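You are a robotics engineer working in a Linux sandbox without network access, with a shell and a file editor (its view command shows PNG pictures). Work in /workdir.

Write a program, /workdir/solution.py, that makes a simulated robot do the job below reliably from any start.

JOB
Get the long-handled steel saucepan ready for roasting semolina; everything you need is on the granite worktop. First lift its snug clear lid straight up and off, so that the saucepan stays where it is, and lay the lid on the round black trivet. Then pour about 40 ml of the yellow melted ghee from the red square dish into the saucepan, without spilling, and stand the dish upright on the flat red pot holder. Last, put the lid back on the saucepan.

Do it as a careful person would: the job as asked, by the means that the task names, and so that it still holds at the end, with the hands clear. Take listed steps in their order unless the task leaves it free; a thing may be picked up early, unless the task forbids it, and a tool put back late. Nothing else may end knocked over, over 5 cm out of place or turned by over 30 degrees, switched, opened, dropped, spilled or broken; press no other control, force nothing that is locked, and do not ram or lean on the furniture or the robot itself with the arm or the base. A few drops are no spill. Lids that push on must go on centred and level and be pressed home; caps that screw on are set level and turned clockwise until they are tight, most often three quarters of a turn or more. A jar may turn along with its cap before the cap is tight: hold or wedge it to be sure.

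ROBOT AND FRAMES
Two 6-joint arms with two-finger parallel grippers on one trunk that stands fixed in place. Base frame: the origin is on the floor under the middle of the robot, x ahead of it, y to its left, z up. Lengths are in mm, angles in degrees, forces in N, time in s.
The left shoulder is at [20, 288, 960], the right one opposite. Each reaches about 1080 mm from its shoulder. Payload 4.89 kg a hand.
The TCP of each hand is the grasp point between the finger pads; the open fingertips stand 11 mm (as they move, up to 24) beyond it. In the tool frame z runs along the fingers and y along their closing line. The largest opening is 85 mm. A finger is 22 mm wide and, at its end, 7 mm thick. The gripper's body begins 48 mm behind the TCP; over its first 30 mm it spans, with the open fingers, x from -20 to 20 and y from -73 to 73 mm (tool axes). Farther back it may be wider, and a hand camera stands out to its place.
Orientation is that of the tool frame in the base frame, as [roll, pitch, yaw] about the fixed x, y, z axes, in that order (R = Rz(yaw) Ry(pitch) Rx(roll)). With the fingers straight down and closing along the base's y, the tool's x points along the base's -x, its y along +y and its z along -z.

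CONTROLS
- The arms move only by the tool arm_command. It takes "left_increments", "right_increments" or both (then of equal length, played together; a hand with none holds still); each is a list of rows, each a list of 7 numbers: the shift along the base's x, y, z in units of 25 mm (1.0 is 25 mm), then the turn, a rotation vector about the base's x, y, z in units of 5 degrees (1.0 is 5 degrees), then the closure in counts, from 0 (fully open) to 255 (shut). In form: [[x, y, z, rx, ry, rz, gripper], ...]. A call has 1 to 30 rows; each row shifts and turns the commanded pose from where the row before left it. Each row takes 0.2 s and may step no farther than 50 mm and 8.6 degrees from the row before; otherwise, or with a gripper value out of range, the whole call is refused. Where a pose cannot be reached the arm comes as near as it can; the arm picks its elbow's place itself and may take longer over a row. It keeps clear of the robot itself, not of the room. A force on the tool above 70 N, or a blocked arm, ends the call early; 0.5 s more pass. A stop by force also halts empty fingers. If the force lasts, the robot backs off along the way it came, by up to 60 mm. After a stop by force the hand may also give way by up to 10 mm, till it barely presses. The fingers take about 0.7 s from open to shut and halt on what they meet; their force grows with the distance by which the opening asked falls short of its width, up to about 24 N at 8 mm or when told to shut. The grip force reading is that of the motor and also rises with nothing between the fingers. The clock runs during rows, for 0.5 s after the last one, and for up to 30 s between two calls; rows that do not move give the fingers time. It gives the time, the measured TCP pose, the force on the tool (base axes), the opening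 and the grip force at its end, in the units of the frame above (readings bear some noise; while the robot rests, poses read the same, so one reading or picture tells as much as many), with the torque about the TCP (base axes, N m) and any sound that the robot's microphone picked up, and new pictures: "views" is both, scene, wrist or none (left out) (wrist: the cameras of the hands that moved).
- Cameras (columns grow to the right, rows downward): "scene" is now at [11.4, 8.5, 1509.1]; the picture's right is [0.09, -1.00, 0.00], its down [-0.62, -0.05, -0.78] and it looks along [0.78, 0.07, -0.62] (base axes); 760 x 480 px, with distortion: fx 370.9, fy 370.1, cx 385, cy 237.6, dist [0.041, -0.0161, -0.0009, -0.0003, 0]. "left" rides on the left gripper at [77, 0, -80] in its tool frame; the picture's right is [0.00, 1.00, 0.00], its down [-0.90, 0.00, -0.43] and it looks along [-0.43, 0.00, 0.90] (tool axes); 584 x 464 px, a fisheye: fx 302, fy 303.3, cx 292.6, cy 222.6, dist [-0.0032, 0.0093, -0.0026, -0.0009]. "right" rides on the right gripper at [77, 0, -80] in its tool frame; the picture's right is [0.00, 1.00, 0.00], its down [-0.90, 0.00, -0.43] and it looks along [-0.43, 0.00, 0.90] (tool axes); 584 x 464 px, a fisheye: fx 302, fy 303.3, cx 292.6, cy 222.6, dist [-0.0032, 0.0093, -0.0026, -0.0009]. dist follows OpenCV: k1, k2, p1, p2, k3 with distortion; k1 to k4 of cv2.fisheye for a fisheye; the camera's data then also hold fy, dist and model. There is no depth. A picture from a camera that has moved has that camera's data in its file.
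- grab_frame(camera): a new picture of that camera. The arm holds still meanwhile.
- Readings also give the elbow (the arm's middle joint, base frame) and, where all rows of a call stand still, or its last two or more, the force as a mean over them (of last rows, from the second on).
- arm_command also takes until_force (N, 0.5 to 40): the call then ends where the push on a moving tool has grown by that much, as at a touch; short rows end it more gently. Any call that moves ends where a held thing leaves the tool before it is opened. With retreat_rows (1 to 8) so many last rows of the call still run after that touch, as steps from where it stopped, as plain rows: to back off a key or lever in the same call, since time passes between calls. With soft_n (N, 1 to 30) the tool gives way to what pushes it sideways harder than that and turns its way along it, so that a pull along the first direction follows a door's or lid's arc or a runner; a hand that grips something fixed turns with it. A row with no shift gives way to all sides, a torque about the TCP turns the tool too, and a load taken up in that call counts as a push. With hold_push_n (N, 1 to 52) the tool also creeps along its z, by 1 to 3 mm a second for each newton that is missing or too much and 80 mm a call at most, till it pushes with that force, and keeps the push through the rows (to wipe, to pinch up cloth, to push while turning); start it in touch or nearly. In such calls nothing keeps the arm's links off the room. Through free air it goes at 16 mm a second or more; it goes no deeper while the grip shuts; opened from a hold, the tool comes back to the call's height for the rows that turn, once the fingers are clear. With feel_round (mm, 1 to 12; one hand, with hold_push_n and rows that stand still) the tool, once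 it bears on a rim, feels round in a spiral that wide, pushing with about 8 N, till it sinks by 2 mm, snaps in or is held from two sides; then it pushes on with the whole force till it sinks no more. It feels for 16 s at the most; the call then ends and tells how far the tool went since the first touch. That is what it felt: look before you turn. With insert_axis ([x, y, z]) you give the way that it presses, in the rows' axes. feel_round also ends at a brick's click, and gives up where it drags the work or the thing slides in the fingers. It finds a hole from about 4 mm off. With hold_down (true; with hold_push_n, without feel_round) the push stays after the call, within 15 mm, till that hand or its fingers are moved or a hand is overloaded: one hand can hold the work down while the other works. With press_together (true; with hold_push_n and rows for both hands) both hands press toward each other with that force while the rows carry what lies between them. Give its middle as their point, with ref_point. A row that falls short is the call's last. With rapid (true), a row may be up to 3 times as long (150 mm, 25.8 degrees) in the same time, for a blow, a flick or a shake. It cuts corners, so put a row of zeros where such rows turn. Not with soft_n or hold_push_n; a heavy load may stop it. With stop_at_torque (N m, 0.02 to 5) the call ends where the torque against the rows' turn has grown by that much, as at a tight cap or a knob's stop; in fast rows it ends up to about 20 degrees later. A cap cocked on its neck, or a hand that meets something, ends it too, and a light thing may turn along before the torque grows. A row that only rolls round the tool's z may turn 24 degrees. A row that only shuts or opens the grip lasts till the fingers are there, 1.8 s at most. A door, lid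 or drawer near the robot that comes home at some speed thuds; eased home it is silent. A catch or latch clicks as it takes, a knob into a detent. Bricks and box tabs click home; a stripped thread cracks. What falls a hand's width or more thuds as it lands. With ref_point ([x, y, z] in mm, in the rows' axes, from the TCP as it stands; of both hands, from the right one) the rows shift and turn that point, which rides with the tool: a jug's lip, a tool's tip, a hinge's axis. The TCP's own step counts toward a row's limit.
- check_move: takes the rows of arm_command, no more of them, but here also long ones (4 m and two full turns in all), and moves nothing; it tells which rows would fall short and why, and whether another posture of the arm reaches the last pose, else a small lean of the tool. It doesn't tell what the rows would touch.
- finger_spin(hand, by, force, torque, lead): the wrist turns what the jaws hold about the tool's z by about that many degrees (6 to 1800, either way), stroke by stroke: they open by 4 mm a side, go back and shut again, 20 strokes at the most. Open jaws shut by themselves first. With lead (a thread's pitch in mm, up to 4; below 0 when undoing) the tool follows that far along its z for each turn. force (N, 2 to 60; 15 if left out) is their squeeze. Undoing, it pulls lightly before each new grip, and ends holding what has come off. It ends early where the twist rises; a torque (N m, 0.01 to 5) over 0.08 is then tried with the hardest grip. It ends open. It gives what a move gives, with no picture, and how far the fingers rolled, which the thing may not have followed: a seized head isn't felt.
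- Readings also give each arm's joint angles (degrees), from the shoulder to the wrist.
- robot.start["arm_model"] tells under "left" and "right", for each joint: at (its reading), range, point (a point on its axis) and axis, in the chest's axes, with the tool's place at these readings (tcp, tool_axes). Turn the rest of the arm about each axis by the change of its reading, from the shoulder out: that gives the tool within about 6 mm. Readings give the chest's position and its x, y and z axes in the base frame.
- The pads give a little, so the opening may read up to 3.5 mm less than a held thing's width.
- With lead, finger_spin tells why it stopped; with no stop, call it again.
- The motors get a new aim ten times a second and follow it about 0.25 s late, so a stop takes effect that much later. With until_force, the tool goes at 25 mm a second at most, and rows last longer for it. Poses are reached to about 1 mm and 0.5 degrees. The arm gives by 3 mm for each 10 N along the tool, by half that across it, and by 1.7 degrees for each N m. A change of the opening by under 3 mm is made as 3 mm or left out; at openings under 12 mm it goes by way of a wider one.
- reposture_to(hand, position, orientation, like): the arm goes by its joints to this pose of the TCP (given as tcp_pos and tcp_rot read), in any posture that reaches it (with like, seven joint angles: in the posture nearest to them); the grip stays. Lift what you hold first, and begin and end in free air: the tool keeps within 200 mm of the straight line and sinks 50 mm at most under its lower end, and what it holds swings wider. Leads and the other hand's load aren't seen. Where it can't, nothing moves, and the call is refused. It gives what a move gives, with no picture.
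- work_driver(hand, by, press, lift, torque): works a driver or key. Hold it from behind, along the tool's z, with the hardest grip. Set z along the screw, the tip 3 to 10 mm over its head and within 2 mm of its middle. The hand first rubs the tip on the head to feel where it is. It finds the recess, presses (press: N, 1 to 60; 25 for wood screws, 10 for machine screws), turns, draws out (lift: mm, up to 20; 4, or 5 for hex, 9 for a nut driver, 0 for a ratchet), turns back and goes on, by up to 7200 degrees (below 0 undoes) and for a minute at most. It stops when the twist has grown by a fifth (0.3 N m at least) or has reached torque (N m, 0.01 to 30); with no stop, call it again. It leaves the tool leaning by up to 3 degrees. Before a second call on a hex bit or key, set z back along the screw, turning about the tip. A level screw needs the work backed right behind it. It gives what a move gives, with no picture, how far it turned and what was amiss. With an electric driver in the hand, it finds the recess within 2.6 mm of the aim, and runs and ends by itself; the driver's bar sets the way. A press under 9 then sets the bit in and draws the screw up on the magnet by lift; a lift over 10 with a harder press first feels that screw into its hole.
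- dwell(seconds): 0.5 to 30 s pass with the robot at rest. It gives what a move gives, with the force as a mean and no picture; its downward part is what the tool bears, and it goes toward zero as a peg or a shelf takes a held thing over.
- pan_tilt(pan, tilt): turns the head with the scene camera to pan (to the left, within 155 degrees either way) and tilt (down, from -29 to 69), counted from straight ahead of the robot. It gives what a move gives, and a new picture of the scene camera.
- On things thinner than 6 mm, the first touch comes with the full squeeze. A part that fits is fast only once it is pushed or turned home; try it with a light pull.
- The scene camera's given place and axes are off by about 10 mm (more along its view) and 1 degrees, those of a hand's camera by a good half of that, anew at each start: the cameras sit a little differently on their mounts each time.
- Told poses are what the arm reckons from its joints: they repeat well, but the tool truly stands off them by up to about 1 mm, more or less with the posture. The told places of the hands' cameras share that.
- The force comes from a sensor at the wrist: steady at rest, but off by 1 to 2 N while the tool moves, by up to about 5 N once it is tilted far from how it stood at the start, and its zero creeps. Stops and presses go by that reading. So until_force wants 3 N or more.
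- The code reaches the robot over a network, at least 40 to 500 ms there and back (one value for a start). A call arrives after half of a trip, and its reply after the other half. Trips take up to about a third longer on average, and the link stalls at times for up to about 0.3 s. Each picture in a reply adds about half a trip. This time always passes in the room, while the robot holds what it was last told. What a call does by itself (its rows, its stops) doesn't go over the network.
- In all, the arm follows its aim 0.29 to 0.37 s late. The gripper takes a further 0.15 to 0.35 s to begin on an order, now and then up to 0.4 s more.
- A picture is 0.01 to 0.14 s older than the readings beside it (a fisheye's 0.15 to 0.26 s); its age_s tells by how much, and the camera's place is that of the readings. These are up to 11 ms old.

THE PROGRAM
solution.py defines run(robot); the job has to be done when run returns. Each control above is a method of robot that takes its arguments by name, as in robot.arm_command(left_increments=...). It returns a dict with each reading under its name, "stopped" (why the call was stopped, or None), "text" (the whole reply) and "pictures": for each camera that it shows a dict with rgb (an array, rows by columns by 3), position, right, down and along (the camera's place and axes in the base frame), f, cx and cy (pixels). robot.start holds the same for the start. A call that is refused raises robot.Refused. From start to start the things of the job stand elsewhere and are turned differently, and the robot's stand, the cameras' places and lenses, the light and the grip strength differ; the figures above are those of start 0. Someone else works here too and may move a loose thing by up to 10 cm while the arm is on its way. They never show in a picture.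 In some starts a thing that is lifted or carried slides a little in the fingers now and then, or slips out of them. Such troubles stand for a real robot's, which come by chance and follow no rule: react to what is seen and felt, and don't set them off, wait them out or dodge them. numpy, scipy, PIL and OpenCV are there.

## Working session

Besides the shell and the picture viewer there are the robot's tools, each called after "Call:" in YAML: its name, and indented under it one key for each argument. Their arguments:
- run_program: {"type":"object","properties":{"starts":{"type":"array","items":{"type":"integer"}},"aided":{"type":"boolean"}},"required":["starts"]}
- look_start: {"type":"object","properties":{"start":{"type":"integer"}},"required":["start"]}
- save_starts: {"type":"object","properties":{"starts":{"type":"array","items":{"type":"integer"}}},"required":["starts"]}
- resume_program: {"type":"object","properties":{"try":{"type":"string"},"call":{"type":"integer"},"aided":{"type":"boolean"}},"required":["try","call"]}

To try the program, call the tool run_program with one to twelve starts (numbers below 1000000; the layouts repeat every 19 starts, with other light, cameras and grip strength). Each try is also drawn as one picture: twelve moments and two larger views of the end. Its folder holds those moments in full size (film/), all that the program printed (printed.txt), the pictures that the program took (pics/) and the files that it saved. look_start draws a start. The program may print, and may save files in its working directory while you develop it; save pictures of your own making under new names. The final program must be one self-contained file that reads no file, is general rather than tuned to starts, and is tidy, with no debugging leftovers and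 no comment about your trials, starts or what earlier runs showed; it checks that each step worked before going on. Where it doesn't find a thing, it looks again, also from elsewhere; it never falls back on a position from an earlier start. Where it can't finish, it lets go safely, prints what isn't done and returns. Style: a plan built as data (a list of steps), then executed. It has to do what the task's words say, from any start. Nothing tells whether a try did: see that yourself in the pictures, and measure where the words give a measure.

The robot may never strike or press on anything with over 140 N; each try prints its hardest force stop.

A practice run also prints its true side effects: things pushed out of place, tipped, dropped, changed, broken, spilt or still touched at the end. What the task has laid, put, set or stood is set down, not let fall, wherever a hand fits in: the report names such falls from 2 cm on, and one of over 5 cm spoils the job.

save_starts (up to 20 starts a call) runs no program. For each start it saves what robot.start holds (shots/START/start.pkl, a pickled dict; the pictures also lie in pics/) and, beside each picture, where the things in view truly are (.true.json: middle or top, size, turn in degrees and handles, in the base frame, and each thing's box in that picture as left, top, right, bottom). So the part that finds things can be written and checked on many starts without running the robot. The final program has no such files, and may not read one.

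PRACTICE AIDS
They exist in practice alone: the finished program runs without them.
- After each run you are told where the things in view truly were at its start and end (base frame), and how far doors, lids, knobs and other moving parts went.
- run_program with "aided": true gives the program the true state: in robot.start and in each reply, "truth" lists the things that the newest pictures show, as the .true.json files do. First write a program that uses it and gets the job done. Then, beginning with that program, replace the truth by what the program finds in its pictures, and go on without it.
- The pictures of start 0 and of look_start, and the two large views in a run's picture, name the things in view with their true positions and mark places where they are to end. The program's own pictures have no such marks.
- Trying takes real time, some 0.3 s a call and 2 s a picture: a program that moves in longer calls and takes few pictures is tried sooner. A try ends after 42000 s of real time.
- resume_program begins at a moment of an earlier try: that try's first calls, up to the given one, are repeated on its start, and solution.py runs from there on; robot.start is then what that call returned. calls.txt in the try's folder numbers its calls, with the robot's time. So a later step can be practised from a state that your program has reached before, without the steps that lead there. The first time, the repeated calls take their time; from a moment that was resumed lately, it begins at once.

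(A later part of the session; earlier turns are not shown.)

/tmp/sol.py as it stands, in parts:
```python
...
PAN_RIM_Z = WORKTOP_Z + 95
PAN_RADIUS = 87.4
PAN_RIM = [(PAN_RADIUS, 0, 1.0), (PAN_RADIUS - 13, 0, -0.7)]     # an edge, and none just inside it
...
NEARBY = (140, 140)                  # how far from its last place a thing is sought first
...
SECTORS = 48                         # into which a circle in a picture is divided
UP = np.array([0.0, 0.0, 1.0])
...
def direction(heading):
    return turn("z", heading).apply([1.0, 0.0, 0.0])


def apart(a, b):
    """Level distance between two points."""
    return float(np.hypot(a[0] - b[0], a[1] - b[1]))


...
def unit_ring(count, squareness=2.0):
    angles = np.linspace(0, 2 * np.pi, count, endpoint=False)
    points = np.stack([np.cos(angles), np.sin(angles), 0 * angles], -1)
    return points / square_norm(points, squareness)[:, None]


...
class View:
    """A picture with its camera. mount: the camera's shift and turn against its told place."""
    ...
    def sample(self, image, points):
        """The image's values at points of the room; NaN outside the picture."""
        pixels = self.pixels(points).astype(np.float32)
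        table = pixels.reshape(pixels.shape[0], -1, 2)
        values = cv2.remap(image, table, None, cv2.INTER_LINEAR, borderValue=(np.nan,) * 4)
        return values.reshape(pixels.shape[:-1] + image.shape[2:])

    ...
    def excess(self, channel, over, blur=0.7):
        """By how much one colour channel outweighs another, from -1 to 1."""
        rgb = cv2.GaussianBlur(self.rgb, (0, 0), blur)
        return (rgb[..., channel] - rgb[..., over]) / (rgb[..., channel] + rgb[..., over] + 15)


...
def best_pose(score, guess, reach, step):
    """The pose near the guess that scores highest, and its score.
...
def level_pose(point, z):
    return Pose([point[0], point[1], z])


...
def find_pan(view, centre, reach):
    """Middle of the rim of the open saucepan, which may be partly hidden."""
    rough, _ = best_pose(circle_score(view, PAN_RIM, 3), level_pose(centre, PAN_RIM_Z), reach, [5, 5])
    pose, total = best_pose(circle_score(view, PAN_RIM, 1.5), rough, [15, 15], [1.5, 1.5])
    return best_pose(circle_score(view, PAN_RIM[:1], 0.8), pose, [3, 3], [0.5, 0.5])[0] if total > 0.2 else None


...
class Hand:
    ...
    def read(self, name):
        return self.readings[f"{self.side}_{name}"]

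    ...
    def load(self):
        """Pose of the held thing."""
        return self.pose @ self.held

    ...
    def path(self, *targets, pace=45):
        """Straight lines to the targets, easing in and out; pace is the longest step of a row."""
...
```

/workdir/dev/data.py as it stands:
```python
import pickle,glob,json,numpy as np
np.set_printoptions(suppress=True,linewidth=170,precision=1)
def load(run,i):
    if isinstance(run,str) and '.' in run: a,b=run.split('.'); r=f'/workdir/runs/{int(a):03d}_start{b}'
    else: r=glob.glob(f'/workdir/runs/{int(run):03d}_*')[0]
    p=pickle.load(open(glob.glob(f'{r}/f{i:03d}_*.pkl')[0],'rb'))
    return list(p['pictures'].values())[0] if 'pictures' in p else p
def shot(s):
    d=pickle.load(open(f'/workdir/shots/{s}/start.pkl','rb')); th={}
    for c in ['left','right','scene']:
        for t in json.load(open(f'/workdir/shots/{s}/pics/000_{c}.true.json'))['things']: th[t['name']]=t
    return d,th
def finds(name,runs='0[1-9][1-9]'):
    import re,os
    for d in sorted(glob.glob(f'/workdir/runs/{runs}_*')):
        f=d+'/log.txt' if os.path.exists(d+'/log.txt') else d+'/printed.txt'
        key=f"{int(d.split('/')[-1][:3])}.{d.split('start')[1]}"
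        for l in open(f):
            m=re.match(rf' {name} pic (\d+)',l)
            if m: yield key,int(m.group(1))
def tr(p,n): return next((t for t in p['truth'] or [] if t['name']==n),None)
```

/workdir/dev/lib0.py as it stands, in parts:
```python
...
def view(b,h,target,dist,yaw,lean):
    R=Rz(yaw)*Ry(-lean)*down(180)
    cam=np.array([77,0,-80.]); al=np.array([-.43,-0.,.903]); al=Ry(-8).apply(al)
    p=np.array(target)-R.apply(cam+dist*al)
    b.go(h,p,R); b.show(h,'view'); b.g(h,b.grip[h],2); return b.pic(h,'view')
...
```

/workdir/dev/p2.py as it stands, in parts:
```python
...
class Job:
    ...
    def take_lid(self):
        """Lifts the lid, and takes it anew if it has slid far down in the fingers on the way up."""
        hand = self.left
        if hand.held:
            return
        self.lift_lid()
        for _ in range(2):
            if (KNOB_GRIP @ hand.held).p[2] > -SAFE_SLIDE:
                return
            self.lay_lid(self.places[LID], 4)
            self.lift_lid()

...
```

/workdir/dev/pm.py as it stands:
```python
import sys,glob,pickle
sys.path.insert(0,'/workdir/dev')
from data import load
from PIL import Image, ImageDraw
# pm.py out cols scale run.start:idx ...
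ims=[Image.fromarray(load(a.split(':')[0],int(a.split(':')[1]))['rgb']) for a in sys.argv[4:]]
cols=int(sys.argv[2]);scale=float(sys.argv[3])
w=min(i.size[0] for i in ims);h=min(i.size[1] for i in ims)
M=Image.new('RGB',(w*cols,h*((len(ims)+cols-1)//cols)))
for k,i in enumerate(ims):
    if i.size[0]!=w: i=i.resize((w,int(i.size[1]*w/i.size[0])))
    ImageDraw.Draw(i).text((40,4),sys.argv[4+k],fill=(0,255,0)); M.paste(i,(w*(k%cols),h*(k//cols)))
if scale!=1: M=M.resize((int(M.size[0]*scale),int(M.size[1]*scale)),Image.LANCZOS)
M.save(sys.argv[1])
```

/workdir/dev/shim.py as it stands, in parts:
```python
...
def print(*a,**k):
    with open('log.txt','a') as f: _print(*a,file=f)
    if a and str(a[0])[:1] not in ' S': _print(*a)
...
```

```bash
cd /workdir; grep -A45 'STEP pour' runs/014_start119/log.txt | cut -c1-190; echo;  grep -A42 'STEP stand' runs/014_start117/log.txt | cut -c1-190
```

```text
STEP pour 40 ml of ghee into the saucepan 108.5
    112.5 r 12 [620.9, -227.9, 1084.3] [169.1, -0.3, -179.8] F [-0.1, -0.5, 0.2] w 31.8  
 find dish pic 21 (array([ 620.6, -150.6,  951.3]), 0.1, 0.2) err [ 0.6 -0.6] [1.0, 0.29, 0.3] cpu 0.21
    115.4 r 7 [620.9, -211.3, 995.0] [169.1, 0.2, -179.8] F [-0.1, 0.1, -0.2] w 31.8  
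 find dish pic 22 (array([ 620.6, -150.5,  951.2]), 0.2, 0.3) err [ 0.6 -0.5] [0.94, 0.2, 0.27] cpu 0.23
    117.2 r 1 [621.0, -208.4, 982.5] [169.1, 0.2, -179.8] F [0.0, 0.1, -0.2] w 31.8  
    120.0 r 9 [620.7, -202.0, 948.9] [168.8, -0.1, -179.8] F [-0.9, 0.1, -0.2] w 31.8 6 
    121.9 r 1 [620.6, -202.2, 948.4] [169.0, -0.1, -179.8] F [-0.6, -0.1, -0.2] w 3.8  
    124.7 r 8 [620.1, -202.1, 958.4] [169.0, -0.1, -179.8] F [0.0, 0.1, -3.9] w 3.8  
 held right pic 23 [-0.1 -0.   0. ] [ 1.1 -0.4 -0.1] tilt 1.2 err [ 1.  -0.2 -0.9] 0.21
    127.7 r 8 [620.3, -202.0, 1081.7] [169.0, -0.2, -179.8] F [-0.3, -0.2, -3.2] w 3.8  
    131.7 l 14 [491.8, 351.5, 1272.9] [180.0, 35.2, 108.2] F [0.2, -0.2, -0.5] w 85.0  
    134.6 r 7 [576.6, -65.8, 1068.9] [169.8, -0.2, 172.3] F [-0.2, -0.1, -3.0] w 3.8  
    136.2 l 3 [492.0, 351.6, 1271.4] [-180.0, 35.1, 107.8] F [0.4, -0.1, -0.3] w 85.0  
 find saucepan pic 24 (array([467.4, -57.5, 995. ]), 0.0, 0.0) err [-122.4 -106.7] [0.27, 0.22, 0.23] cpu 0.31
    139.5 l 8 [369.2, 243.9, 1271.9] [179.9, 35.1, 108.3] F [0.7, -0.4, -0.1] w 85.0  
 find saucepan pic 25 (array([590.4,  52.3, 995. ]), 0.0, 0.0) err [0.6 3.1] [0.34, 0.31, 0.4] cpu 0.29
    142.6 l 8 [493.0, 354.6, 1271.9] [-180.0, 34.6, 107.8] F [0.6, -0.2, -0.2] w 85.0  
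 find saucepan pic 26 (array([469.8, -57.9, 995. ]), 0.0, 0.0) err [-120.  -107.1] [0.27, 0.23, 0.24] cpu 0.23
    145.7 l 8 [371.5, 243.2, 1271.8] [-179.9, 35.2, 107.9] F [0.5, -0.2, -0.2] w 85.0  
 find saucepan pic 27 (array([589.4,  51.3, 995. ]), 0.0, 0.0) err [-0.4  2.1] [0.34, 0.3, 0.41] cpu 0.31
    148.8 l 8 [491.6, 352.5, 1272.0] [-179.8, 35.2, 108.3] F [0.2, -0.5, 0.2] w 85.0  
 find saucepan pic 28 (array([466.5, -54.9, 995. ]), 0.0, 0.0) err [-123.3 -104.1] [0.27, 0.21, 0.23] cpu 0.29
    156.6 l 16 [736.4, 646.0, 1271.4] [179.6, 34.9, 108.0] F [0.4, -1.4, -0.1] w 85.0  
pour 40 ml of ghee into the saucepan: the left hand stopped short: out of reach
    160.1 l 11 [491.4, 352.1, 1271.9] [179.6, 34.8, 107.8] F [0.6, -0.9, 0.1] w 85.0  
    161.8 r 1 [576.7, -66.1, 1069.1] [170.2, -0.7, 171.7] F [0.1, -0.2, -3.2] w 3.8  
    163.4 l 3 [491.8, 351.1, 1271.8] [-179.5, 35.1, 108.2] F [1.1, -0.4, -0.7] w 85.0  
 find saucepan pic 31 (array([588.5,  54.2, 995. ]), 0.0, 0.0) err [-1.3  5. ] [0.27, 0.23, 0.38] cpu 0.25
    165.3 r 2 [576.8, -66.1, 1069.0] [170.2, -0.7, 171.7] F [0.5, -0.2, -3.2] w 3.8  
 held right pic 32 [-0.2  0.8 -0.5] [ 1.7 -0.6 -0.1] tilt 0.5 err [ 1.1  0.9 -1.9] 0.22
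 GHEE 86.2 first None tilt None F [0.01, -0.18, -3.3] T [-0.11, 0.06, 0.02] t 165.3 real 231
    168.7 r 10 [598.3, -20.9, 1075.6] [-167.3, 20.0, 175.8] F [0.9, -0.8, -4.3] w 3.8  
 held right pic 33 [ 0.   0.2 -0.6] [ 2.3 -0.2  0.4] tilt 29.0 err [ 1.6 -0.1 -1. ] 0.22
    173.8 r 18 [586.3, -4.1, 1076.9] [-151.5, 31.6, -177.5] F [1.4, -0.5, -3.6] w 3.8  
 held right pic 34 [-1.2  0.2  0.8] [ 0.9 -0.6 -0.1] tilt 48.7 err [-0.6  0.5  0.1] 0.2
    175.9 r 3 [587.2, -1.8, 1076.2] [-148.7, 32.8, -175.5] F [1.5, 0.0, -3.8] w 3.8  
    182.6 r 11 [576.1, -62.4, 1057.9] [169.9, -0.4, 172.2] F [-0.1, -0.6, -2.9] w 3.8  
    184.0 r 2 [576.2, -62.5, 1057.7] [169.9, -0.4, 172.2] F [-0.5, -0.3, -2.9] w 3.8  
 held right pic 35 [ 0.1  0.7 -0.5] [ 1.8 -0.6  0.1] tilt 0.9 err [ 0.6  1.5 -1.9] 0.21
 GHEE 52.7 first 86.15797737148947 tilt 51.31742279279464 F [-0.22, -0.3, -2.85] T [-0.09, -0.07, 0.01] t 184.0 real 1270
pour 40 ml of ghee into the saucepan: not yet as it should be
    185.7 l 1 [490.8, 355.3, 1271.7] [179.9, 35.3, 107.9] F [0.9, -1.8, -0.4] w 85.0  
    187.4 r 1 [573.7, -62.6, 1069.9] [170.8, -0.7, 171.8] F [-0.4, -0.4, -2.9] w 3.8  
    189.1 l 3 [490.8, 356.1, 1271.6] [179.7, 34.8, 107.8] F [0.5, -1.6, 0.2] w 85.0  
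 find saucepan pic 36 (array([589.7,  52.1, 995. ]), 0.0, 0.0) err [-0.1  2.9] [0.27, 0.25, 0.42] cpu 0.31

STEP stand the dish on the pot holder 152.9
    157.4 r 16 [549.8, -438.1, 1084.5] [169.9, -0.3, -179.7] F [0.7, 0.7, -2.1] w 4.1  
 find pot holder pic 30 (array([ 537.6, -484.9,  912. ]), -4.4, 0.0) err [ -2.4 -10.9] [1.97, 0.88] cpu 0.09
    161.2 r 12 [538.7, -539.1, 976.9] [170.1, -0.4, -179.2] F [0.9, -0.3, -2.0] w 4.1  
 held right pic 31 [-0.2  2.7 -0.8] [ 1.8 -0.6 -0.7] tilt 0.8 err [ 0.8  2.4 -2.3] 0.21
    162.6 r 1 [538.9, -539.3, 973.3] [170.9, -0.9, -179.3] F [0.3, 0.2, -2.2] w 4.1  
    164.7 r 7 [538.3, -538.9, 959.7] [170.5, -0.3, -179.2] F [1.1, -0.7, -1.5] w 4.1 4 stopped in row 6 (right hand): the force on the tool changed by as much as 
    166.3 r 1 [538.3, -538.8, 959.8] [170.5, -0.3, -179.2] F [0.8, -0.4, 0.3] w 31.9  
    168.3 r 5 [538.2, -547.3, 1013.4] [170.9, -0.3, -179.3] F [-0.1, -0.5, -0.3] w 31.9  
    170.5 r 6 [537.7, -563.0, 1093.1] [168.9, 0.0, -179.9] F [0.7, -0.2, -0.2] w 31.9  
 find dish pic 32 (array([ 545.9, -485.5,  954.6]), 5.8, 11.6) err [9.9 1.5] [1.0, 0.17, 0.15] cpu 0.24
stand the dish on the pot holder: not yet as it should be
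    172.6 r 3 [553.6, -562.9, 1087.0] [168.9, 0.0, -174.5] F [0.2, 0.4, 0.9] w 31.9  
 find dish pic 33 (array([ 536.3, -487.2,  962. ]), 0.8, 1.1) err [ 0.3 -0.2] [1.0, 0.17, 0.29] cpu 0.24
    175.3 r 6 [537.5, -547.6, 1006.4] [169.0, -0.3, -179.1] F [0.5, 0.1, 0.4] w 31.9  
 find dish pic 34 (array([ 536.2, -487.3,  961.5]), 0.9, 1.2) err [ 0.2 -0.3] [0.99, 0.16, 0.27] cpu 0.22
    176.9 r 1 [537.0, -545.5, 992.8] [169.0, 0.2, -179.0] F [0.6, 0.0, 0.3] w 31.9  
    179.7 r 9 [536.5, -537.9, 958.6] [169.1, 0.2, -179.0] F [0.3, -0.3, 0.6] w 31.9 6 
    181.6 r 1 [536.4, -537.9, 958.4] [169.3, 0.1, -179.0] F [0.5, -0.3, 0.7] w 4.1  
    184.2 r 8 [537.3, -538.8, 968.6] [169.0, -0.3, -179.1] F [0.6, -0.2, -3.0] w 4.1  
 held right pic 35 [-0.7  1.5  1.4] [-0.7 -1.4 -0.3] tilt 1.3 err [-0.7  0.8  0.7] 0.21
    187.2 r 8 [537.3, -539.0, 1082.6] [169.0, -0.3, -179.1] F [0.4, 0.4, -2.8] w 4.1  
    189.4 r 6 [564.6, -458.2, 1081.7] [168.2, -1.1, 180.0] F [0.7, -0.5, -2.4] w 4.1  
 find pot holder pic 36 (array([ 538.9, -483.8,  912. ]), -5.4, 0.0) err [ -1.1 -10.8] [1.91, 0.87] cpu 0.09
    192.8 r 11 [539.6, -536.7, 974.5] [168.4, -1.6, -179.5] F [0.7, 0.0, -2.5] w 4.1  
 held right pic 37 [ 0.   2.2 -0.1] [ 0.4 -1.6 -0.9] tilt 1.0 err [ 0.3  1.3 -0.3] 0.21
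    194.4 r 1 [539.5, -537.6, 971.5] [169.2, -1.6, -179.0] F [0.2, 0.5, -1.9] w 4.1  
    196.5 r 8 [540.2, -537.7, 958.8] [169.3, -1.5, -179.0] F [0.2, -0.3, -0.8] w 4.1 4 stopped in row 6 (right hand): the force on the tool changed by as much as 
    198.1 r 1 [540.2, -537.7, 958.8] [169.3, -1.5, -179.0] F [0.2, 0.1, 0.4] w 31.9  
    200.1 r 5 [541.1, -547.4, 1012.4] [169.3, -1.5, -179.1] F [0.7, 0.6, -0.3] w 31.9  
    202.3 r 6 [539.3, -561.7, 1093.6] [169.0, -0.4, -179.9] F [0.5, 0.2, -0.6] w 31.9  
 find dish pic 38 (array([ 539. , -485. ,  961.8]), 0.8, 1.2) err [-0.  1.] [1.0, 0.17, 0.23] cpu 0.26
STEP put the lid back on the saucepan 202.3
    206.8 l 15 [769.6, 565.1, 1089.1] [179.8, 0.3, -179.8] F [-0.7, -0.6, 0.0] w 84.7  
 find lid pic 39 (array([770.3, 565.3, 929. ]), -0.0, 0.4) err [-0.7  1.3] [1.1, 0.63] cpu 0.47
    209.7 l 6 [770.0, 565.1, 1003.4] [179.8, 0.2, 179.7] F [-0.4, -0.2, 0.5] w 84.7  
 find lid pic 40 (array([770. , 565.1, 929.2]), -0.0, 0.7) err [-1.   1.1] [0.97, 0.67] cpu 0.47
    211.6 l 1 [769.7, 564.9, 998.5] [179.3, 0.6, -179.8] F [-0.1, 0.1, 0.4] w 84.7  
    214.0 l 7 [770.1, 565.0, 974.0] [179.8, 0.7, 179.7] F [-1.1, 0.3, 0.0] w 84.7 8 
    217.3 l 1 [770.0, 565.0, 974.1] [179.8, 0.7, 179.7] F [-1.0, -0.2, 0.6] w 40.3  
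    220.2 l 9 [769.2, 565.3, 990.1] [179.4, 0.3, -179.8] F [-0.1, 0.6, -3.1] w 40.3  
    223.9 l 7 [769.0, 564.5, 1081.6] [179.4, 0.3, -179.8] F [-1.3, 0.0, -3.4] w 40.3  
 held left pic 41 [0.9 0.3 0.4] [ 0.   3.6 -0.2] tilt 3.3 err [1.1 1.1 0.8] 0.56
```

```bash
cd /workdir; python dev/pm.py v.png 3 0.8 14.124:23 14.124:24 14.119:24 14.119:25 14.117:32 14.117:41 14.121:24 14.121:30 14.121:41; grep -A30 'STEP put' runs/014_start121/log.txt | cut -c1-170;  grep -A40 'STEP put' runs/014_start117/log.txt | tail -22| cut -c1-170
```

```text
STEP put the lid back on the saucepan 172.3
    176.4 l 15 [548.4, 375.0, 1089.9] [179.3, -0.8, 180.0] F [-0.8, -0.1, 1.5] w 84.8  
 find lid pic 38 (array([548.1, 374.5, 929.6]), 0.0, 1.1) err [ 0.1 -0.5] [1.09, 0.75] cpu 0.47
    178.9 l 6 [548.4, 374.0, 1003.8] [179.3, -0.8, 179.9] F [-0.6, -0.2, 1.0] w 84.8  
 find lid pic 39 (array([548.5, 374.9, 929.2]), 0.0, 0.3) err [ 0.5 -0.1] [1.0, 0.8] cpu 0.54
    180.5 l 1 [548.8, 375.2, 998.9] [-179.8, -0.2, 179.9] F [-0.5, -0.4, 0.6] w 84.8  
    182.7 l 7 [548.8, 374.9, 973.5] [179.9, -0.2, -179.7] F [-0.9, -0.6, 0.4] w 84.8 8 
    186.2 l 1 [548.8, 374.8, 973.8] [-180.0, -0.2, -179.7] F [-2.3, -1.5, 4.0] w 40.8  
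    188.8 l 9 [548.5, 374.9, 989.1] [-180.0, -0.2, 179.8] F [-0.5, -0.4, -2.9] w 40.8  
    192.1 l 7 [548.5, 375.0, 1082.5] [179.5, -0.2, -179.7] F [0.0, -1.0, -3.0] w 40.8  
 held left pic 40 [-0.1  0.4  0.2] [ 0.   0.  -0.3] tilt 0.6 err [0.3 0.7 0.5] 0.73
    195.5 l 11 [589.9, 99.5, 1159.3] [180.0, -0.3, -179.7] F [-0.6, -1.0, -3.0] w 40.8  
 find saucepan pic 41 (array([600.1,  99.9, 995. ]), 0.0, 0.0) err [ 0.1 -0.1] [0.35, 0.39, 0.58] cpu 0.18
    197.3 l 4 [590.3, 99.7, 1114.4] [-180.0, 0.2, -179.7] F [-0.3, -0.1, -2.2] w 40.8  
 find saucepan pic 42 (array([604.9,  99.4, 995. ]), 0.0, 0.0) err [ 4.9 -0.6] [0.32, 0.31, 0.47] cpu 0.18
    199.1 l 4 [605.0, 98.7, 1060.1] [-180.0, 0.2, -179.7] F [-0.4, -1.1, -2.5] w 40.8  
 held left pic 43 [-0.6  0.5  0.2] [-0.  -0.3 -0.3] tilt 0.5 err [-0.6  0.2  1.1] 0.72
    200.5 l 1 [606.0, 98.5, 1056.1] [-180.0, -0.3, -179.7] F [-0.1, -0.3, -2.5] w 40.8  
    202.4 l 6 [605.2, 100.0, 1045.6] [-179.5, -0.1, -179.9] F [-2.2, 1.2, -0.4] w 40.8 12 stopped in row 6 (left hand): the force on the tool changed by as much as w
    203.9 l 4 [606.1, 99.3, 1043.1] [179.9, -0.6, -179.8] F [0.1, 0.3, 0.6] w 40.8 15 stopped in row 4 (left hand): the force on the tool changed by as much as w
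    205.7 l 1 [606.1, 99.2, 1043.2] [179.7, -0.7, -179.7] F [-0.7, -0.8, 1.0] w 85.2  
    207.5 l 5 [606.1, 99.0, 1098.1] [179.7, -0.6, -179.7] F [-0.1, -0.5, 0.1] w 85.2  
    208.8 l 3 [604.9, 99.2, 1116.8] [179.7, -0.2, -179.7] F [0.3, -0.4, -0.6] w 85.2  
 find lid pic 44 (array([605.7,  99.4, 998. ]), 0.0, 0.4) err [-0.3 -0.6] [0.9, 0.72] cpu 0.59
STEP take the hands clear 208.8
    212.7 l 12 [480.3, 520.7, 1199.5] [-179.5, 0.3, 179.7] F [0.3, 0.1, -0.2] w 85.2  
    215.0 r 8 [480.2, -520.0, 1200.0] [179.9, 0.2, -180.0] F [0.5, 0.1, -0.3] w 31.9  
Done, with 49 ml of ghee poured.
    211.6 l 1 [769.7, 564.9, 998.5] [179.3, 0.6, -179.8] F [-0.1, 0.1, 0.4] w 84.7  
    214.0 l 7 [770.1, 565.0, 974.0] [179.8, 0.7, 179.7] F [-1.1, 0.3, 0.0] w 84.7 8 
    217.3 l 1 [770.0, 565.0, 974.1] [179.8, 0.7, 179.7] F [-1.0, -0.2, 0.6] w 40.3  
    220.2 l 9 [769.2, 565.3, 990.1] [179.4, 0.3, -179.8] F [-0.1, 0.6, -3.1] w 40.3  
    223.9 l 7 [769.0, 564.5, 1081.6] [179.4, 0.3, -179.8] F [-1.3, 0.0, -3.4] w 40.3  
 held left pic 41 [0.9 0.3 0.4] [ 0.   3.6 -0.2] tilt 3.3 err [1.1 1.1 0.8] 0.56
    228.4 l 15 [563.4, 147.0, 1158.7] [-179.6, 3.9, -179.9] F [-0.7, 0.6, -3.5] w 40.3  
 find saucepan pic 42 (array([577.6, 143.8, 995. ]), 0.0, 0.0) err [0.2 1. ] [0.36, 0.36, 0.49] cpu 0.31
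    230.5 l 3 [564.8, 143.8, 1114.0] [179.9, 3.4, -180.0] F [-0.6, 0.5, -3.4] w 40.3  
 find saucepan pic 43 (array([578. , 143.7, 995. ]), 0.0, 0.0) err [0.6 1. ] [0.37, 0.38, 0.5] cpu 0.28
    232.8 l 4 [574.0, 142.9, 1060.1] [179.9, 3.4, -179.5] F [0.0, 0.5, -3.2] w 40.3  
 held left pic 44 [ 0.4 -0.3 -0.2] [ 0.4  0.6 -0.5] tilt 2.8 err [ 0.2 -0.5  0.7] 0.64
    234.8 l 1 [577.0, 144.6, 1056.6] [-179.5, 0.7, -179.5] F [-0.7, -0.3, -3.2] w 40.3  
    237.1 l 6 [577.0, 144.1, 1042.5] [-179.9, 0.9, -179.5] F [-0.8, -0.2, -0.4] w 40.3 12 stopped in row 6 (left hand): the force on the tool changed by as much as w
    238.9 l 1 [577.1, 144.2, 1041.9] [-179.5, 0.9, -179.5] F [-1.1, 0.0, 0.2] w 85.3  
    240.9 l 5 [575.8, 145.1, 1096.5] [-179.5, 0.9, -179.5] F [-0.6, 0.3, -0.7] w 85.3  
    242.6 l 3 [578.5, 143.0, 1116.9] [-180.0, -0.2, -180.0] F [0.1, 0.3, -0.5] w 85.3  
 find lid pic 45 (array([577.6, 144.4, 997. ]), 0.0, 0.6) err [-0.4  0.4] [0.9, 0.67] cpu 0.54
STEP take the hands clear 242.6
    246.6 l 11 [479.9, 520.8, 1199.7] [-179.9, 0.1, 179.9] F [-1.0, -0.5, 0.1] w 85.3  
    248.5 r 5 [480.0, -519.7, 1199.6] [-180.0, 0.1, -180.0] F [0.0, 0.1, 0.1] w 31.9  
Done, with 36 ml of ghee poured.
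```

View /workdir/v.png

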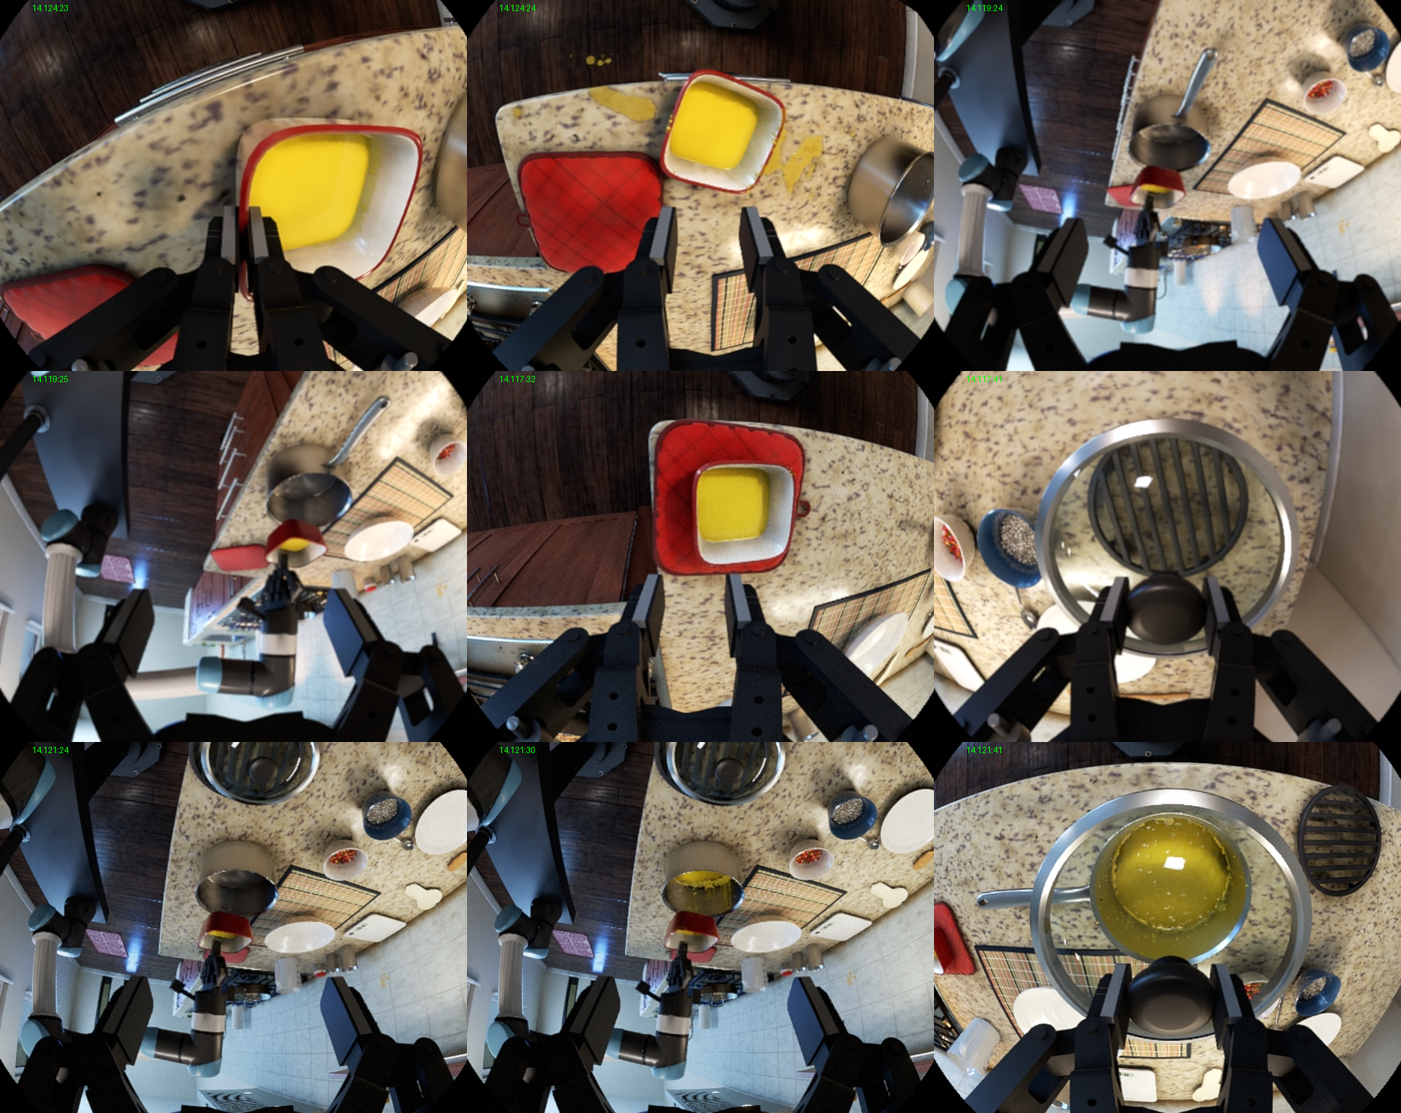

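```bash
cd /workdir; cat > t17.py <<'E'
import sys,time,re,glob; sys.path.insert(0,'dev'); sys.path.insert(0,'/tmp')
from data import *
from sol import *
from PIL import Image
# polar strips round the true rim
rows=[]
for a in sys.argv[1:]:
    k,i=a.split(':'); p=load(k,int(i)); v=View(p,p['mount']); t=tr(p,'saucepan'); c=np.array(t['centre'])-83*direction(t['yaw']); c[2]=995
    rr=np.arange(72,102,0.25); ring=unit_ring(1200)
    im=np.nan_to_num(v.sample(v.rgb,c+rr[:,None,None]*ring)); im[int((87.4-72)*4),::12]=[255,0,0]
    rows.append(im); rows.append(np.zeros((4,1200,3)))
Image.fromarray(np.vstack(rows).astype(np.uint8)).save('v.png')
E
python t17.py 14.121:41 14.121:42 14.117:42 14.117:43 14.119:24 14.119:31 14.121:24 14.121:30; grep -h 'find saucepan' runs/014_*/log.txt | cut -c1-140 | awk '{$1=$2=$3="";print}' | sed 's/(array.*err//' | paste - - | head -30
```

```text
   29  [1.6 1.4] [0.33, 0.32, 0.47] cpu 0.27	   41  [2.6 0.6] [0.37, 0.39, 0.54] cpu 0.33
   42  [2.2 0.1] [0.34, 0.35, 0.51] cpu 0.33	   25  [0.9 0.6] [0.36, 0.34, 0.46] cpu 0.29
   37  [1.5 0.3] [0.4, 0.43, 0.56] cpu 0.3	   38  [1.4 0.2] [0.35, 0.37, 0.52] cpu 0.33
   24  [-0.1 1.6] [0.28, 0.26, 0.41] cpu 0.34	   35  [0.2 0.7] [0.34, 0.35, 0.5] cpu 0.3
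   36  [-0.1 0.6] [0.34, 0.33, 0.49] cpu 0.3	   25  [-0.9 3.9] [0.3, 0.26, 0.41] cpu 0.28
   42  [0.2 1. ] [0.36, 0.36, 0.49] cpu 0.31	   43  [0.6 1. ] [0.37, 0.38, 0.5] cpu 0.28
   24  [-1.9 2.1] [0.35, 0.34, 0.48] cpu 0.32	   35  [ 0.3 -0.2] [0.35, 0.43, 0.6] cpu 0.29
   36  [ 0.1 -0.2] [0.32, 0.35, 0.56] cpu 0.27	   24  [-122.4 -106.7] [0.27, 0.22, 0.23] cpu 0.31
   25  [0.6 3.1] [0.34, 0.31, 0.4] cpu 0.29	   26  [-120. -107.1] [0.27, 0.23, 0.24] cpu 0.23
   27  [-0.4 2.1] [0.34, 0.3, 0.41] cpu 0.31	   28  [-123.3 -104.1] [0.27, 0.21, 0.23] cpu 0.29
   31  [-1.3 5. ] [0.27, 0.23, 0.38] cpu 0.25	   36  [-0.1 2.9] [0.27, 0.25, 0.42] cpu 0.31
   47  [0.1 0.8] [0.35, 0.39, 0.52] cpu 0.29	   48  [-0.2 0.8] [0.31, 0.35, 0.5] cpu 0.32
   24  [-1.1 5.8] [0.33, 0.29, 0.41] cpu 0.25	   35  [1. 1.2] [0.35, 0.39, 0.54] cpu 0.31
   36  [0.7 1.3] [0.33, 0.35, 0.51] cpu 0.3	   24  [-0.7 1.3] [0.33, 0.31, 0.45] cpu 0.3
   30  [-0.8 0.7] [0.31, 0.31, 0.5] cpu 0.31	   41  [ 0.1 -0.1] [0.35, 0.39, 0.58] cpu 0.18
   42  [ 4.9 -0.6] [0.32, 0.31, 0.47] cpu 0.18	   24  [-0.4 2.5] [0.28, 0.25, 0.41] cpu 0.26
   35  [ 0.3 -0.4] [0.33, 0.4, 0.56] cpu 0.3	   36  [-0.1 -0.1] [0.31, 0.32, 0.52] cpu 0.32
   24  [-2. 1.7] [0.29, 0.27, 0.42] cpu 0.24	   35  [-0.3 0.2] [0.37, 0.41, 0.55] cpu 0.32
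   36  [-0.7 0.6] [0.3, 0.32, 0.51] cpu 0.3	   28  [1. 1.7] [0.33, 0.29, 0.44] cpu 0.3
   39  [ 0.7 -0.3] [0.34, 0.33, 0.5] cpu 0.32	   40  [0.3 0.2] [0.31, 0.31, 0.47] cpu 0.32
   24  [0.8 0.7] [0.3, 0.28, 0.42] cpu 0.23	   36  [1.3 0.3] [0.35, 0.36, 0.53] cpu 0.34
   37  [ 1.1 -0. ] [0.32, 0.3, 0.5] cpu 0.29	
```

View /workdir/v.png

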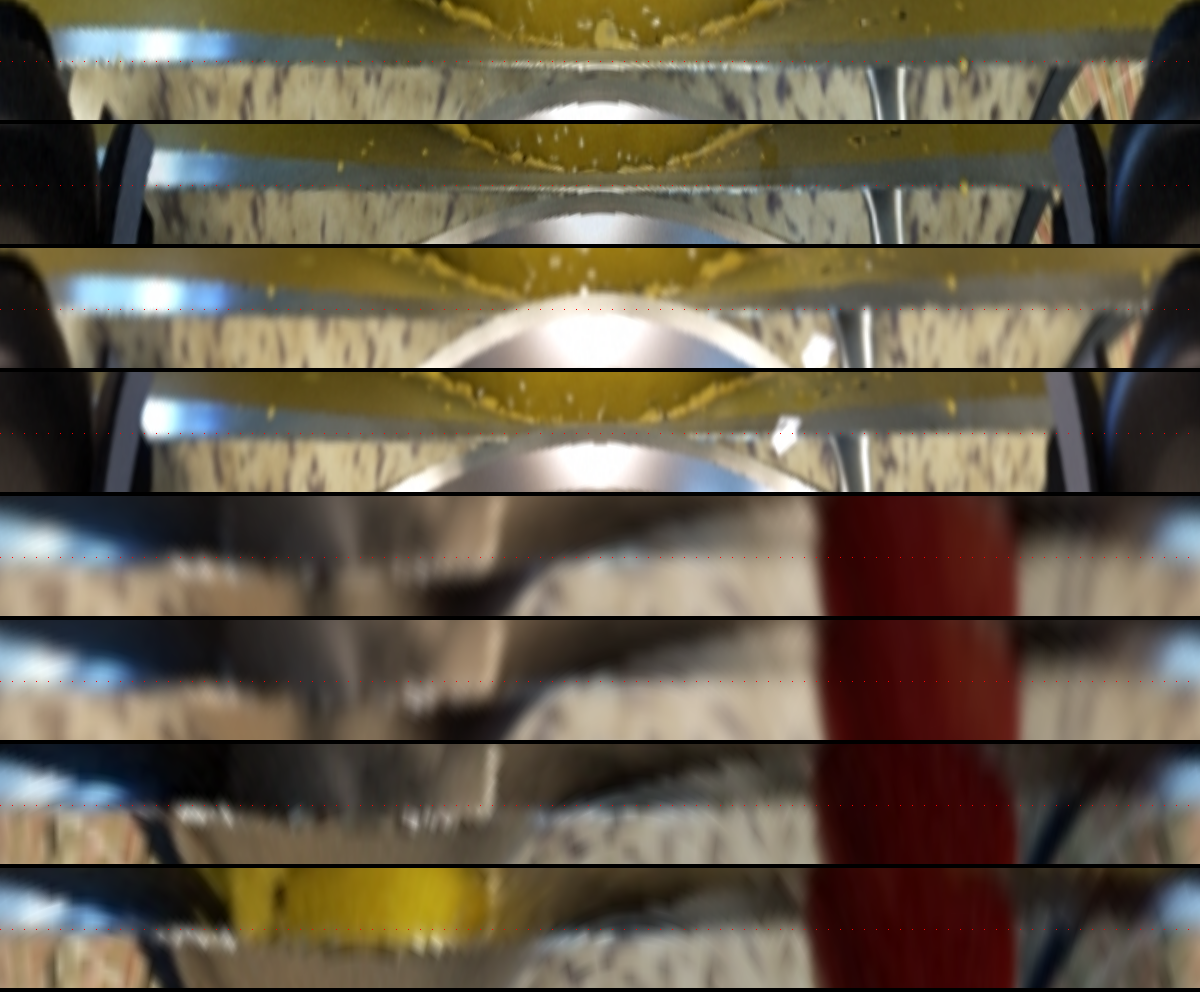

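```bash
cd /workdir; cat > t18.py <<'E'
import sys,time,re,glob; sys.path.insert(0,'dev'); sys.path.insert(0,'/tmp')
from data import *
import sol
from sol import *
ob=sol.best_pose; S=[]
def bp(*a):
    r=ob(*a); S.append(round(float(r[1]),2)); return r
sol.best_pose=bp
rng=np.random.default_rng(0)
for d in sorted(glob.glob('runs/01[34]_*')):
    k=f"{int(d[5:8])}.{d.split('start')[1]}"; L=open(d+'/log.txt').read().split('\n')
    for n,l in enumerate(L):
        if not l.startswith(' GHEE'): continue
        if k.startswith('13') and 'None F' not in l and 'first None' not in l: continue
        i=int(re.search(r'pic (\d+)',L[n-1]).group(1)); p=load(k,i); v=View(p,p['mount']); t=tr(p,'saucepan')
        if not t: print(k,i,'no truth'); continue
        c=np.array(t['centre'])-83*direction(t['yaw']); S.clear()
        a=find_pan(v,c,NEARBY); s1=S[:]; S.clear(); b=find_pan(v,c+[3,-2,0],[10,10]); s2=S[:]; F=[]
        for _ in range(6):
            S.clear(); find_pan(v,c+rng.uniform(40,100)*direction(rng.uniform(0,360)),[10,10]); F.append(S[1])
        print(k,i,a and (a.p-c)[:2],s1,b and (b.p-c)[:2],s2,'false',max(F))
E
python t18.py
```

```text
13.100 26 [58.8  3.6] [0.36, 0.32, 0.37] [  2.5 -14.1] [0.37, 0.33, 0.39] false 0.32
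13.101 25 [59.6 14.2] [0.36, 0.35, 0.39] [-0.9 -3.8] [0.37, 0.39, 0.48] false 0.35
13.102 25 [55.4 15.4] [0.38, 0.33, 0.38] [-0.4 -1.4] [0.36, 0.35, 0.44] false 0.21
13.103 25 [58.4 16.5] [0.34, 0.32, 0.36] [ 1.7 -3. ] [0.33, 0.34, 0.38] false 0.24
13.104 25 [52.5  6.6] [0.35, 0.33, 0.39] [-0.  -1.5] [0.33, 0.35, 0.43] false 0.33
13.105 26 [66.8  6.2] [0.39, 0.36, 0.39] [  3.9 -11.8] [0.37, 0.34, 0.39] false 0.24
13.106 26 [ 2.4 -9.4] [0.37, 0.36, 0.42] [ 2.4 -9.4] [0.38, 0.36, 0.42] false 0.36
13.107 25 [60.6 27.3] [0.35, 0.32, 0.36] [ 4.  -8.5] [0.34, 0.33, 0.4] false 0.26
13.108 25 [  3.1 -11.6] [0.35, 0.32, 0.37] [  3.1 -11.6] [0.34, 0.32, 0.37] false 0.29
13.18 25 [54.8  4.1] [0.37, 0.36, 0.41] [  4.3 -11.3] [0.29, 0.28, 0.37] false 0.36
13.20 25 [54.6 32.9] [0.35, 0.32, 0.38] [ 0.7 -2.3] [0.27, 0.27, 0.41] false 0.19
13.5 25 [73.6 36.1] [0.34, 0.3, 0.33] [-0.5 -3. ] [0.33, 0.3, 0.42] false 0.16
14.114 30 [  2.7 -10.7] [0.38, 0.34, 0.38] [  2.8 -10.6] [0.38, 0.34, 0.38] false 0.26
14.114 33 [57.7 -2.9] [0.36, 0.37, 0.45] [ 3.9 -8.9] [0.31, 0.27, 0.37] false 0.37
14.115 26 [-1.  -2.7] [0.35, 0.35, 0.43] [-1.  -2.8] [0.35, 0.35, 0.43] false 0.25
14.115 29 [53.8 18.1] [0.37, 0.34, 0.38] [-0.1 -1.9] [0.3, 0.27, 0.41] false 0.25
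14.116 25 [ 0.4 -2.2] [0.37, 0.35, 0.4] [ 0.5 -2.2] [0.33, 0.35, 0.4] false 0.23
14.116 28 [ 5.5 -8.5] [0.35, 0.31, 0.39] [ 5.6 -8.6] [0.33, 0.31, 0.39] false 0.24
14.117 26 [49.3 10.5] [0.35, 0.32, 0.37] [ 3.8 -9. ] [0.32, 0.29, 0.38] false 0.32
14.117 29 [ 4.5 -7.4] [0.32, 0.29, 0.41] [ 4.5 -7.4] [0.33, 0.29, 0.41] false 0.33
14.118 25 [53.1  5.4] [0.33, 0.34, 0.41] [-0.9 -1. ] [0.36, 0.34, 0.45] false 0.34
14.118 28 [ 3.  -8.5] [0.39, 0.37, 0.47] [ 3.  -8.5] [0.39, 0.37, 0.47] false 0.2
14.119 32 [60.2 15.4] [0.37, 0.34, 0.38] [ 4.1 -9.9] [0.36, 0.34, 0.41] false 0.34
14.119 35 [52.5  5.2] [0.33, 0.32, 0.39] [ 4.4 -9.5] [0.29, 0.27, 0.38] false 0.22
14.119 37 [54.1  8.6] [0.37, 0.34, 0.41] [ 5.  -8.2] [0.28, 0.27, 0.39] false 0.34
14.119 40 [51.4 -0.8] [0.32, 0.31, 0.38] [ 1.  -1.5] [0.33, 0.3, 0.4] false 0.19
14.120 25 [-2.  -2.9] [0.34, 0.36, 0.44] [-2.1 -2.9] [0.34, 0.36, 0.44] false 0.35
14.120 28 [47.9  5.7] [0.38, 0.36, 0.41] [-1.9 -2. ] [0.29, 0.28, 0.42] false 0.36
14.121 25 [ 3.4 -7.9] [0.36, 0.35, 0.4] [ 3.5 -8. ] [0.35, 0.35, 0.41] false 0.35
14.121 29 [ 48.2 -27.7] [0.36, 0.33, 0.4] [  2.3 -10.6] [0.34, 0.31, 0.42] false 0.33
14.121 31 [ 3.  -8.2] [0.33, 0.3, 0.42] [ 3.  -8.2] [0.33, 0.3, 0.42] false 0.3
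14.121 34 [59.9 -1.7] [0.33, 0.32, 0.41] [ 3.1 -9.1] [0.33, 0.3, 0.41] false 0.19
14.122 25 [ 4.  -9.1] [0.36, 0.33, 0.4] [ 4.  -9.1] [0.33, 0.33, 0.4] false 0.24
14.122 28 [55.9 10.6] [0.37, 0.34, 0.37] [ 4.8 -8.3] [0.28, 0.27, 0.37] false 0.34
14.123 25 [ 3.8 -9. ] [0.36, 0.35, 0.4] [ 3.8 -9. ] [0.36, 0.35, 0.4] false 0.24
14.123 28 [55.5  5.7] [0.38, 0.36, 0.42] [ 4.9 -9.5] [0.31, 0.31, 0.38] false 0.26
14.124 29 [61.4 21. ] [0.35, 0.32, 0.38] [  3.  -11.2] [0.34, 0.32, 0.39] false 0.23
14.124 32 [55.5 11. ] [0.33, 0.3, 0.39] [-2.1 -5. ] [0.25, 0.25, 0.38] false 0.2
14.125 25 [ 4.5 -8.5] [0.35, 0.36, 0.43] [ 4.5 -8.5] [0.37, 0.36, 0.43] false 0.31
14.125 28 [56.  10.7] [0.34, 0.33, 0.41] [ 4.6 -8.5] [0.31, 0.27, 0.38] false 0.33
```

```bash
cd /workdir; cat > t19.py <<'E'
import sys,time,re,glob; sys.path.insert(0,'dev'); sys.path.insert(0,'/tmp')
from data import *
from sol import *
rng=np.random.default_rng(0)
def cs(view,circles,gap,mask):
    tones, ring = view.tones(), unit_ring(3 * SECTORS)
    colours = tones + 2 * (tones - tones.mean(-1, keepdims=True)); yel=view.excess(1,2)
    def score(place):
        total = 0
        for radius, height, weight in circles:
            outer, inner = (view.sample(colours, place(ring * (radius + side) + height * UP)) for side in (gap, -gap))
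            change = np.nan_to_num(np.linalg.norm((outer - inner).reshape(-1, SECTORS, 3, 3).mean(2), axis=-1))
            total = total + weight * change / (change + 0.3)
        if mask: total=total-mask*np.clip(np.nan_to_num(view.sample(yel,place(unit_ring(SECTORS)*(PAN_RADIUS-3)))-0.3)/0.3,0,1)
        return total
    return score
def fit(view,centre,reach,mask):
    rough, a = best_pose(cs(view, PAN_RIM, 3,0), level_pose(centre, PAN_RIM_Z), reach, [5, 5])
    pose, b = best_pose(cs(view, PAN_RIM, 1.5,mask), rough, [15, 15], [1.5, 1.5])
    pose, c = best_pose(cs(view, PAN_RIM[:1], 0.8,mask), pose, [3, 3], [0.5, 0.5])
    return pose,a,b,c
R=[]
for k,i in finds('find saucepan','01[234]'):
    p=load(k,i); v=View(p,p['mount']); t=tr(p,'saucepan')
    if not t or (not k.startswith('14') and rng.random()<0.6): continue
    c=np.array(t['centre'])-83*direction(t['yaw']); side=p['state']['left_width']>60
    r=[fit(v,c+[3,-4,0],[47,47],m) for m in (0,0.5)]
    f=[fit(v,c+rng.uniform(85,150)*direction(rng.uniform(0,360)),[47,47],0) for _ in range(3)]; f=[x for x in f if apart(x[0].p,c)>10]
    R.append([side,*(r[0][0].p-c)[:2],*(r[1][0].p-c)[:2],*r[0][1:],*(np.max([x[1:] for x in f],0) if f else [0,0,0]),max([x[2]+x[3] for x in f]+[0])])
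    if max(abs(np.array(R[-1][1:5])))>(4.5 if side else 1.9): print(k,i,np.round(R[-1],2).tolist())
R=np.array(R); np.set_printoptions(precision=2)
for s in (0,1):
    r=R[R[:,0]==s][:,1:]; print('side' if s else 'glass',len(r)); print(r.min(0),r.mean(0),r.max(0),sep='\n'); print('min b+c',(r[:,5]+r[:,6]).min())
E
python t19.py
```

```text
12.15 36 [0.0, -0.91, 2.29, -0.91, 2.29, 0.4, 0.43, 0.55, 0.25, 0.22, 0.35, 0.56]
13.106 38 [0.0, 1.92, 0.02, 1.92, 0.02, 0.4, 0.45, 0.57, 0.26, 0.22, 0.3, 0.52]
14.114 41 [0.0, 2.56, 0.65, 2.48, 0.64, 0.37, 0.39, 0.54, 0.25, 0.22, 0.4, 0.61]
14.114 42 [0.0, 2.15, 0.0, 2.09, 0.0, 0.34, 0.35, 0.51, 0.22, 0.2, 0.31, 0.5]
14.115 38 [0.0, -23.32, 0.96, -23.3, 0.91, 0.34, 0.28, 0.37, 0.26, 0.25, 0.34, 0.59]
14.119 31 [1.0, -1.2, 5.05, -1.2, 5.05, 0.27, 0.23, 0.38, 0.22, 0.18, 0.23, 0.41]
14.119 36 [1.0, -0.02, 2.9, -0.83, 7.71, 0.27, 0.25, 0.42, 0.23, 0.2, 0.24, 0.44]
14.119 48 [0.0, -29.92, 1.53, -29.91, 1.51, 0.31, 0.26, 0.37, 0.27, 0.24, 0.38, 0.6]
14.120 24 [1.0, -1.17, 5.75, -1.17, 5.75, 0.33, 0.29, 0.41, 0.26, 0.21, 0.29, 0.49]
14.120 36 [0.0, -18.37, 0.83, -18.27, 0.73, 0.33, 0.27, 0.41, 0.28, 0.24, 0.37, 0.61]
14.121 30 [1.0, -0.77, 0.65, -1.13, 5.5, 0.31, 0.31, 0.5, 0.27, 0.23, 0.27, 0.5]
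14.121 42 [0.0, 4.89, -0.65, 0.13, 0.43, 0.32, 0.31, 0.47, 0.33, 0.3, 0.37, 0.67]
14.123 36 [0.0, -4.5, -25.55, -3.45, -25.51, 0.3, 0.26, 0.38, 0.25, 0.24, 0.35, 0.6]
glass 45
[-29.92 -25.55 -29.91 -25.51   0.3    0.26   0.37   0.22   0.19   0.26   0.44]
[-1.29 -0.25 -1.39 -0.23  0.37  0.39  0.52  0.27  0.24  0.35  0.58]
[4.89 2.29 2.48 2.29 0.46 0.48 0.6  0.34 0.31 0.44 0.75]
min b+c 0.6328344345092773
side 31
[-2.07 -1.3  -2.07 -1.3   0.27  0.23  0.38  0.2   0.16  0.2   0.36]
[-0.33  2.05 -0.37  2.36  0.32  0.3   0.44  0.24  0.2   0.26  0.46]
[1.88 5.75 1.88 7.71 0.38 0.36 0.5  0.28 0.25 0.31 0.55]
min b+c 0.6027753800153732
```

```bash
cd /workdir; python - <<'E'
s=open('t19.py').read()
s=s.replace('''    rough, a = best_pose(cs(view, PAN_RIM, 3,0), level_pose(centre, PAN_RIM_Z), reach, [5, 5])
    pose, b = best_pose(cs(view, PAN_RIM, 1.5,mask), rough, [15, 15], [1.5, 1.5])
    pose, c = best_pose(cs(view, PAN_RIM[:1], 0.8,mask), pose, [3, 3], [0.5, 0.5])
''','''    a=0
    pose, b = best_pose(cs(view, PAN_RIM, 1.2,0), level_pose(centre, PAN_RIM_Z), reach, [1.8, 1.8])
    pose, c = best_pose(cs(view, PAN_RIM[:1], 0.8,mask), pose, [5, 5], [0.5, 0.5])
''').replace("c+[3,-4,0]","c+[*rng.uniform(-9,9,2),0]").replace("range(3)","range(2)").replace("(0,0.5)","(0,0.3)")
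open('t19.py','w').write(s)
E
time python t19.py
```

```text
12.15 36 [0.0, -0.97, 2.3, -0.9, 2.31, 0.0, 0.44, 0.55, 0.0, 0.21, 0.31, 0.52]
13.106 38 [0.0, 1.96, 0.02, 1.9, 0.01, 0.0, 0.46, 0.57, 0.0, 0.19, 0.28, 0.47]
14.114 41 [0.0, 2.55, 0.69, 2.48, 0.62, 0.0, 0.38, 0.54, 0.0, 0.21, 0.29, 0.49]
14.114 42 [0.0, 2.12, 0.0, 2.11, 0.03, 0.0, 0.35, 0.51, 0.0, 0.2, 0.32, 0.52]
14.119 31 [1.0, -1.09, 4.97, -1.24, 5.03, 0.0, 0.21, 0.38, 0.0, 0.18, 0.25, 0.42]
14.119 36 [1.0, -0.04, 2.87, -0.83, 7.13, 0.0, 0.23, 0.42, 0.0, 0.16, 0.26, 0.43]
14.120 24 [1.0, -1.32, 6.44, -1.36, 6.6, 0.0, 0.28, 0.41, 0.0, 0.18, 0.24, 0.42]
14.121 30 [1.0, -0.73, 0.69, -0.92, 4.82, 0.0, 0.3, 0.5, 0.0, 0.19, 0.28, 0.44]
glass 45
[-1.85 -1.24 -1.73 -1.24  0.    0.3   0.46  0.    0.11  0.18  0.29]
[0.31 0.35 0.31 0.34 0.   0.39 0.53 0.   0.21 0.32 0.52]
[2.55 2.3  2.48 2.31 0.   0.47 0.6  0.   0.26 0.4  0.66]
min b+c 0.7729603052139282
side 26
[-3.18  0.44 -3.16  0.36  0.    0.21  0.38  0.    0.15  0.21  0.37]
[-0.42  2.14 -0.51  2.49  0.    0.27  0.43  0.    0.18  0.25  0.43]
[1.62 6.44 1.75 7.13 0.   0.33 0.5  0.   0.22 0.28 0.5 ]
min b+c 0.5898952037096024
real	1m23.001s
user	1m10.151s
sys	0m16.166s
```

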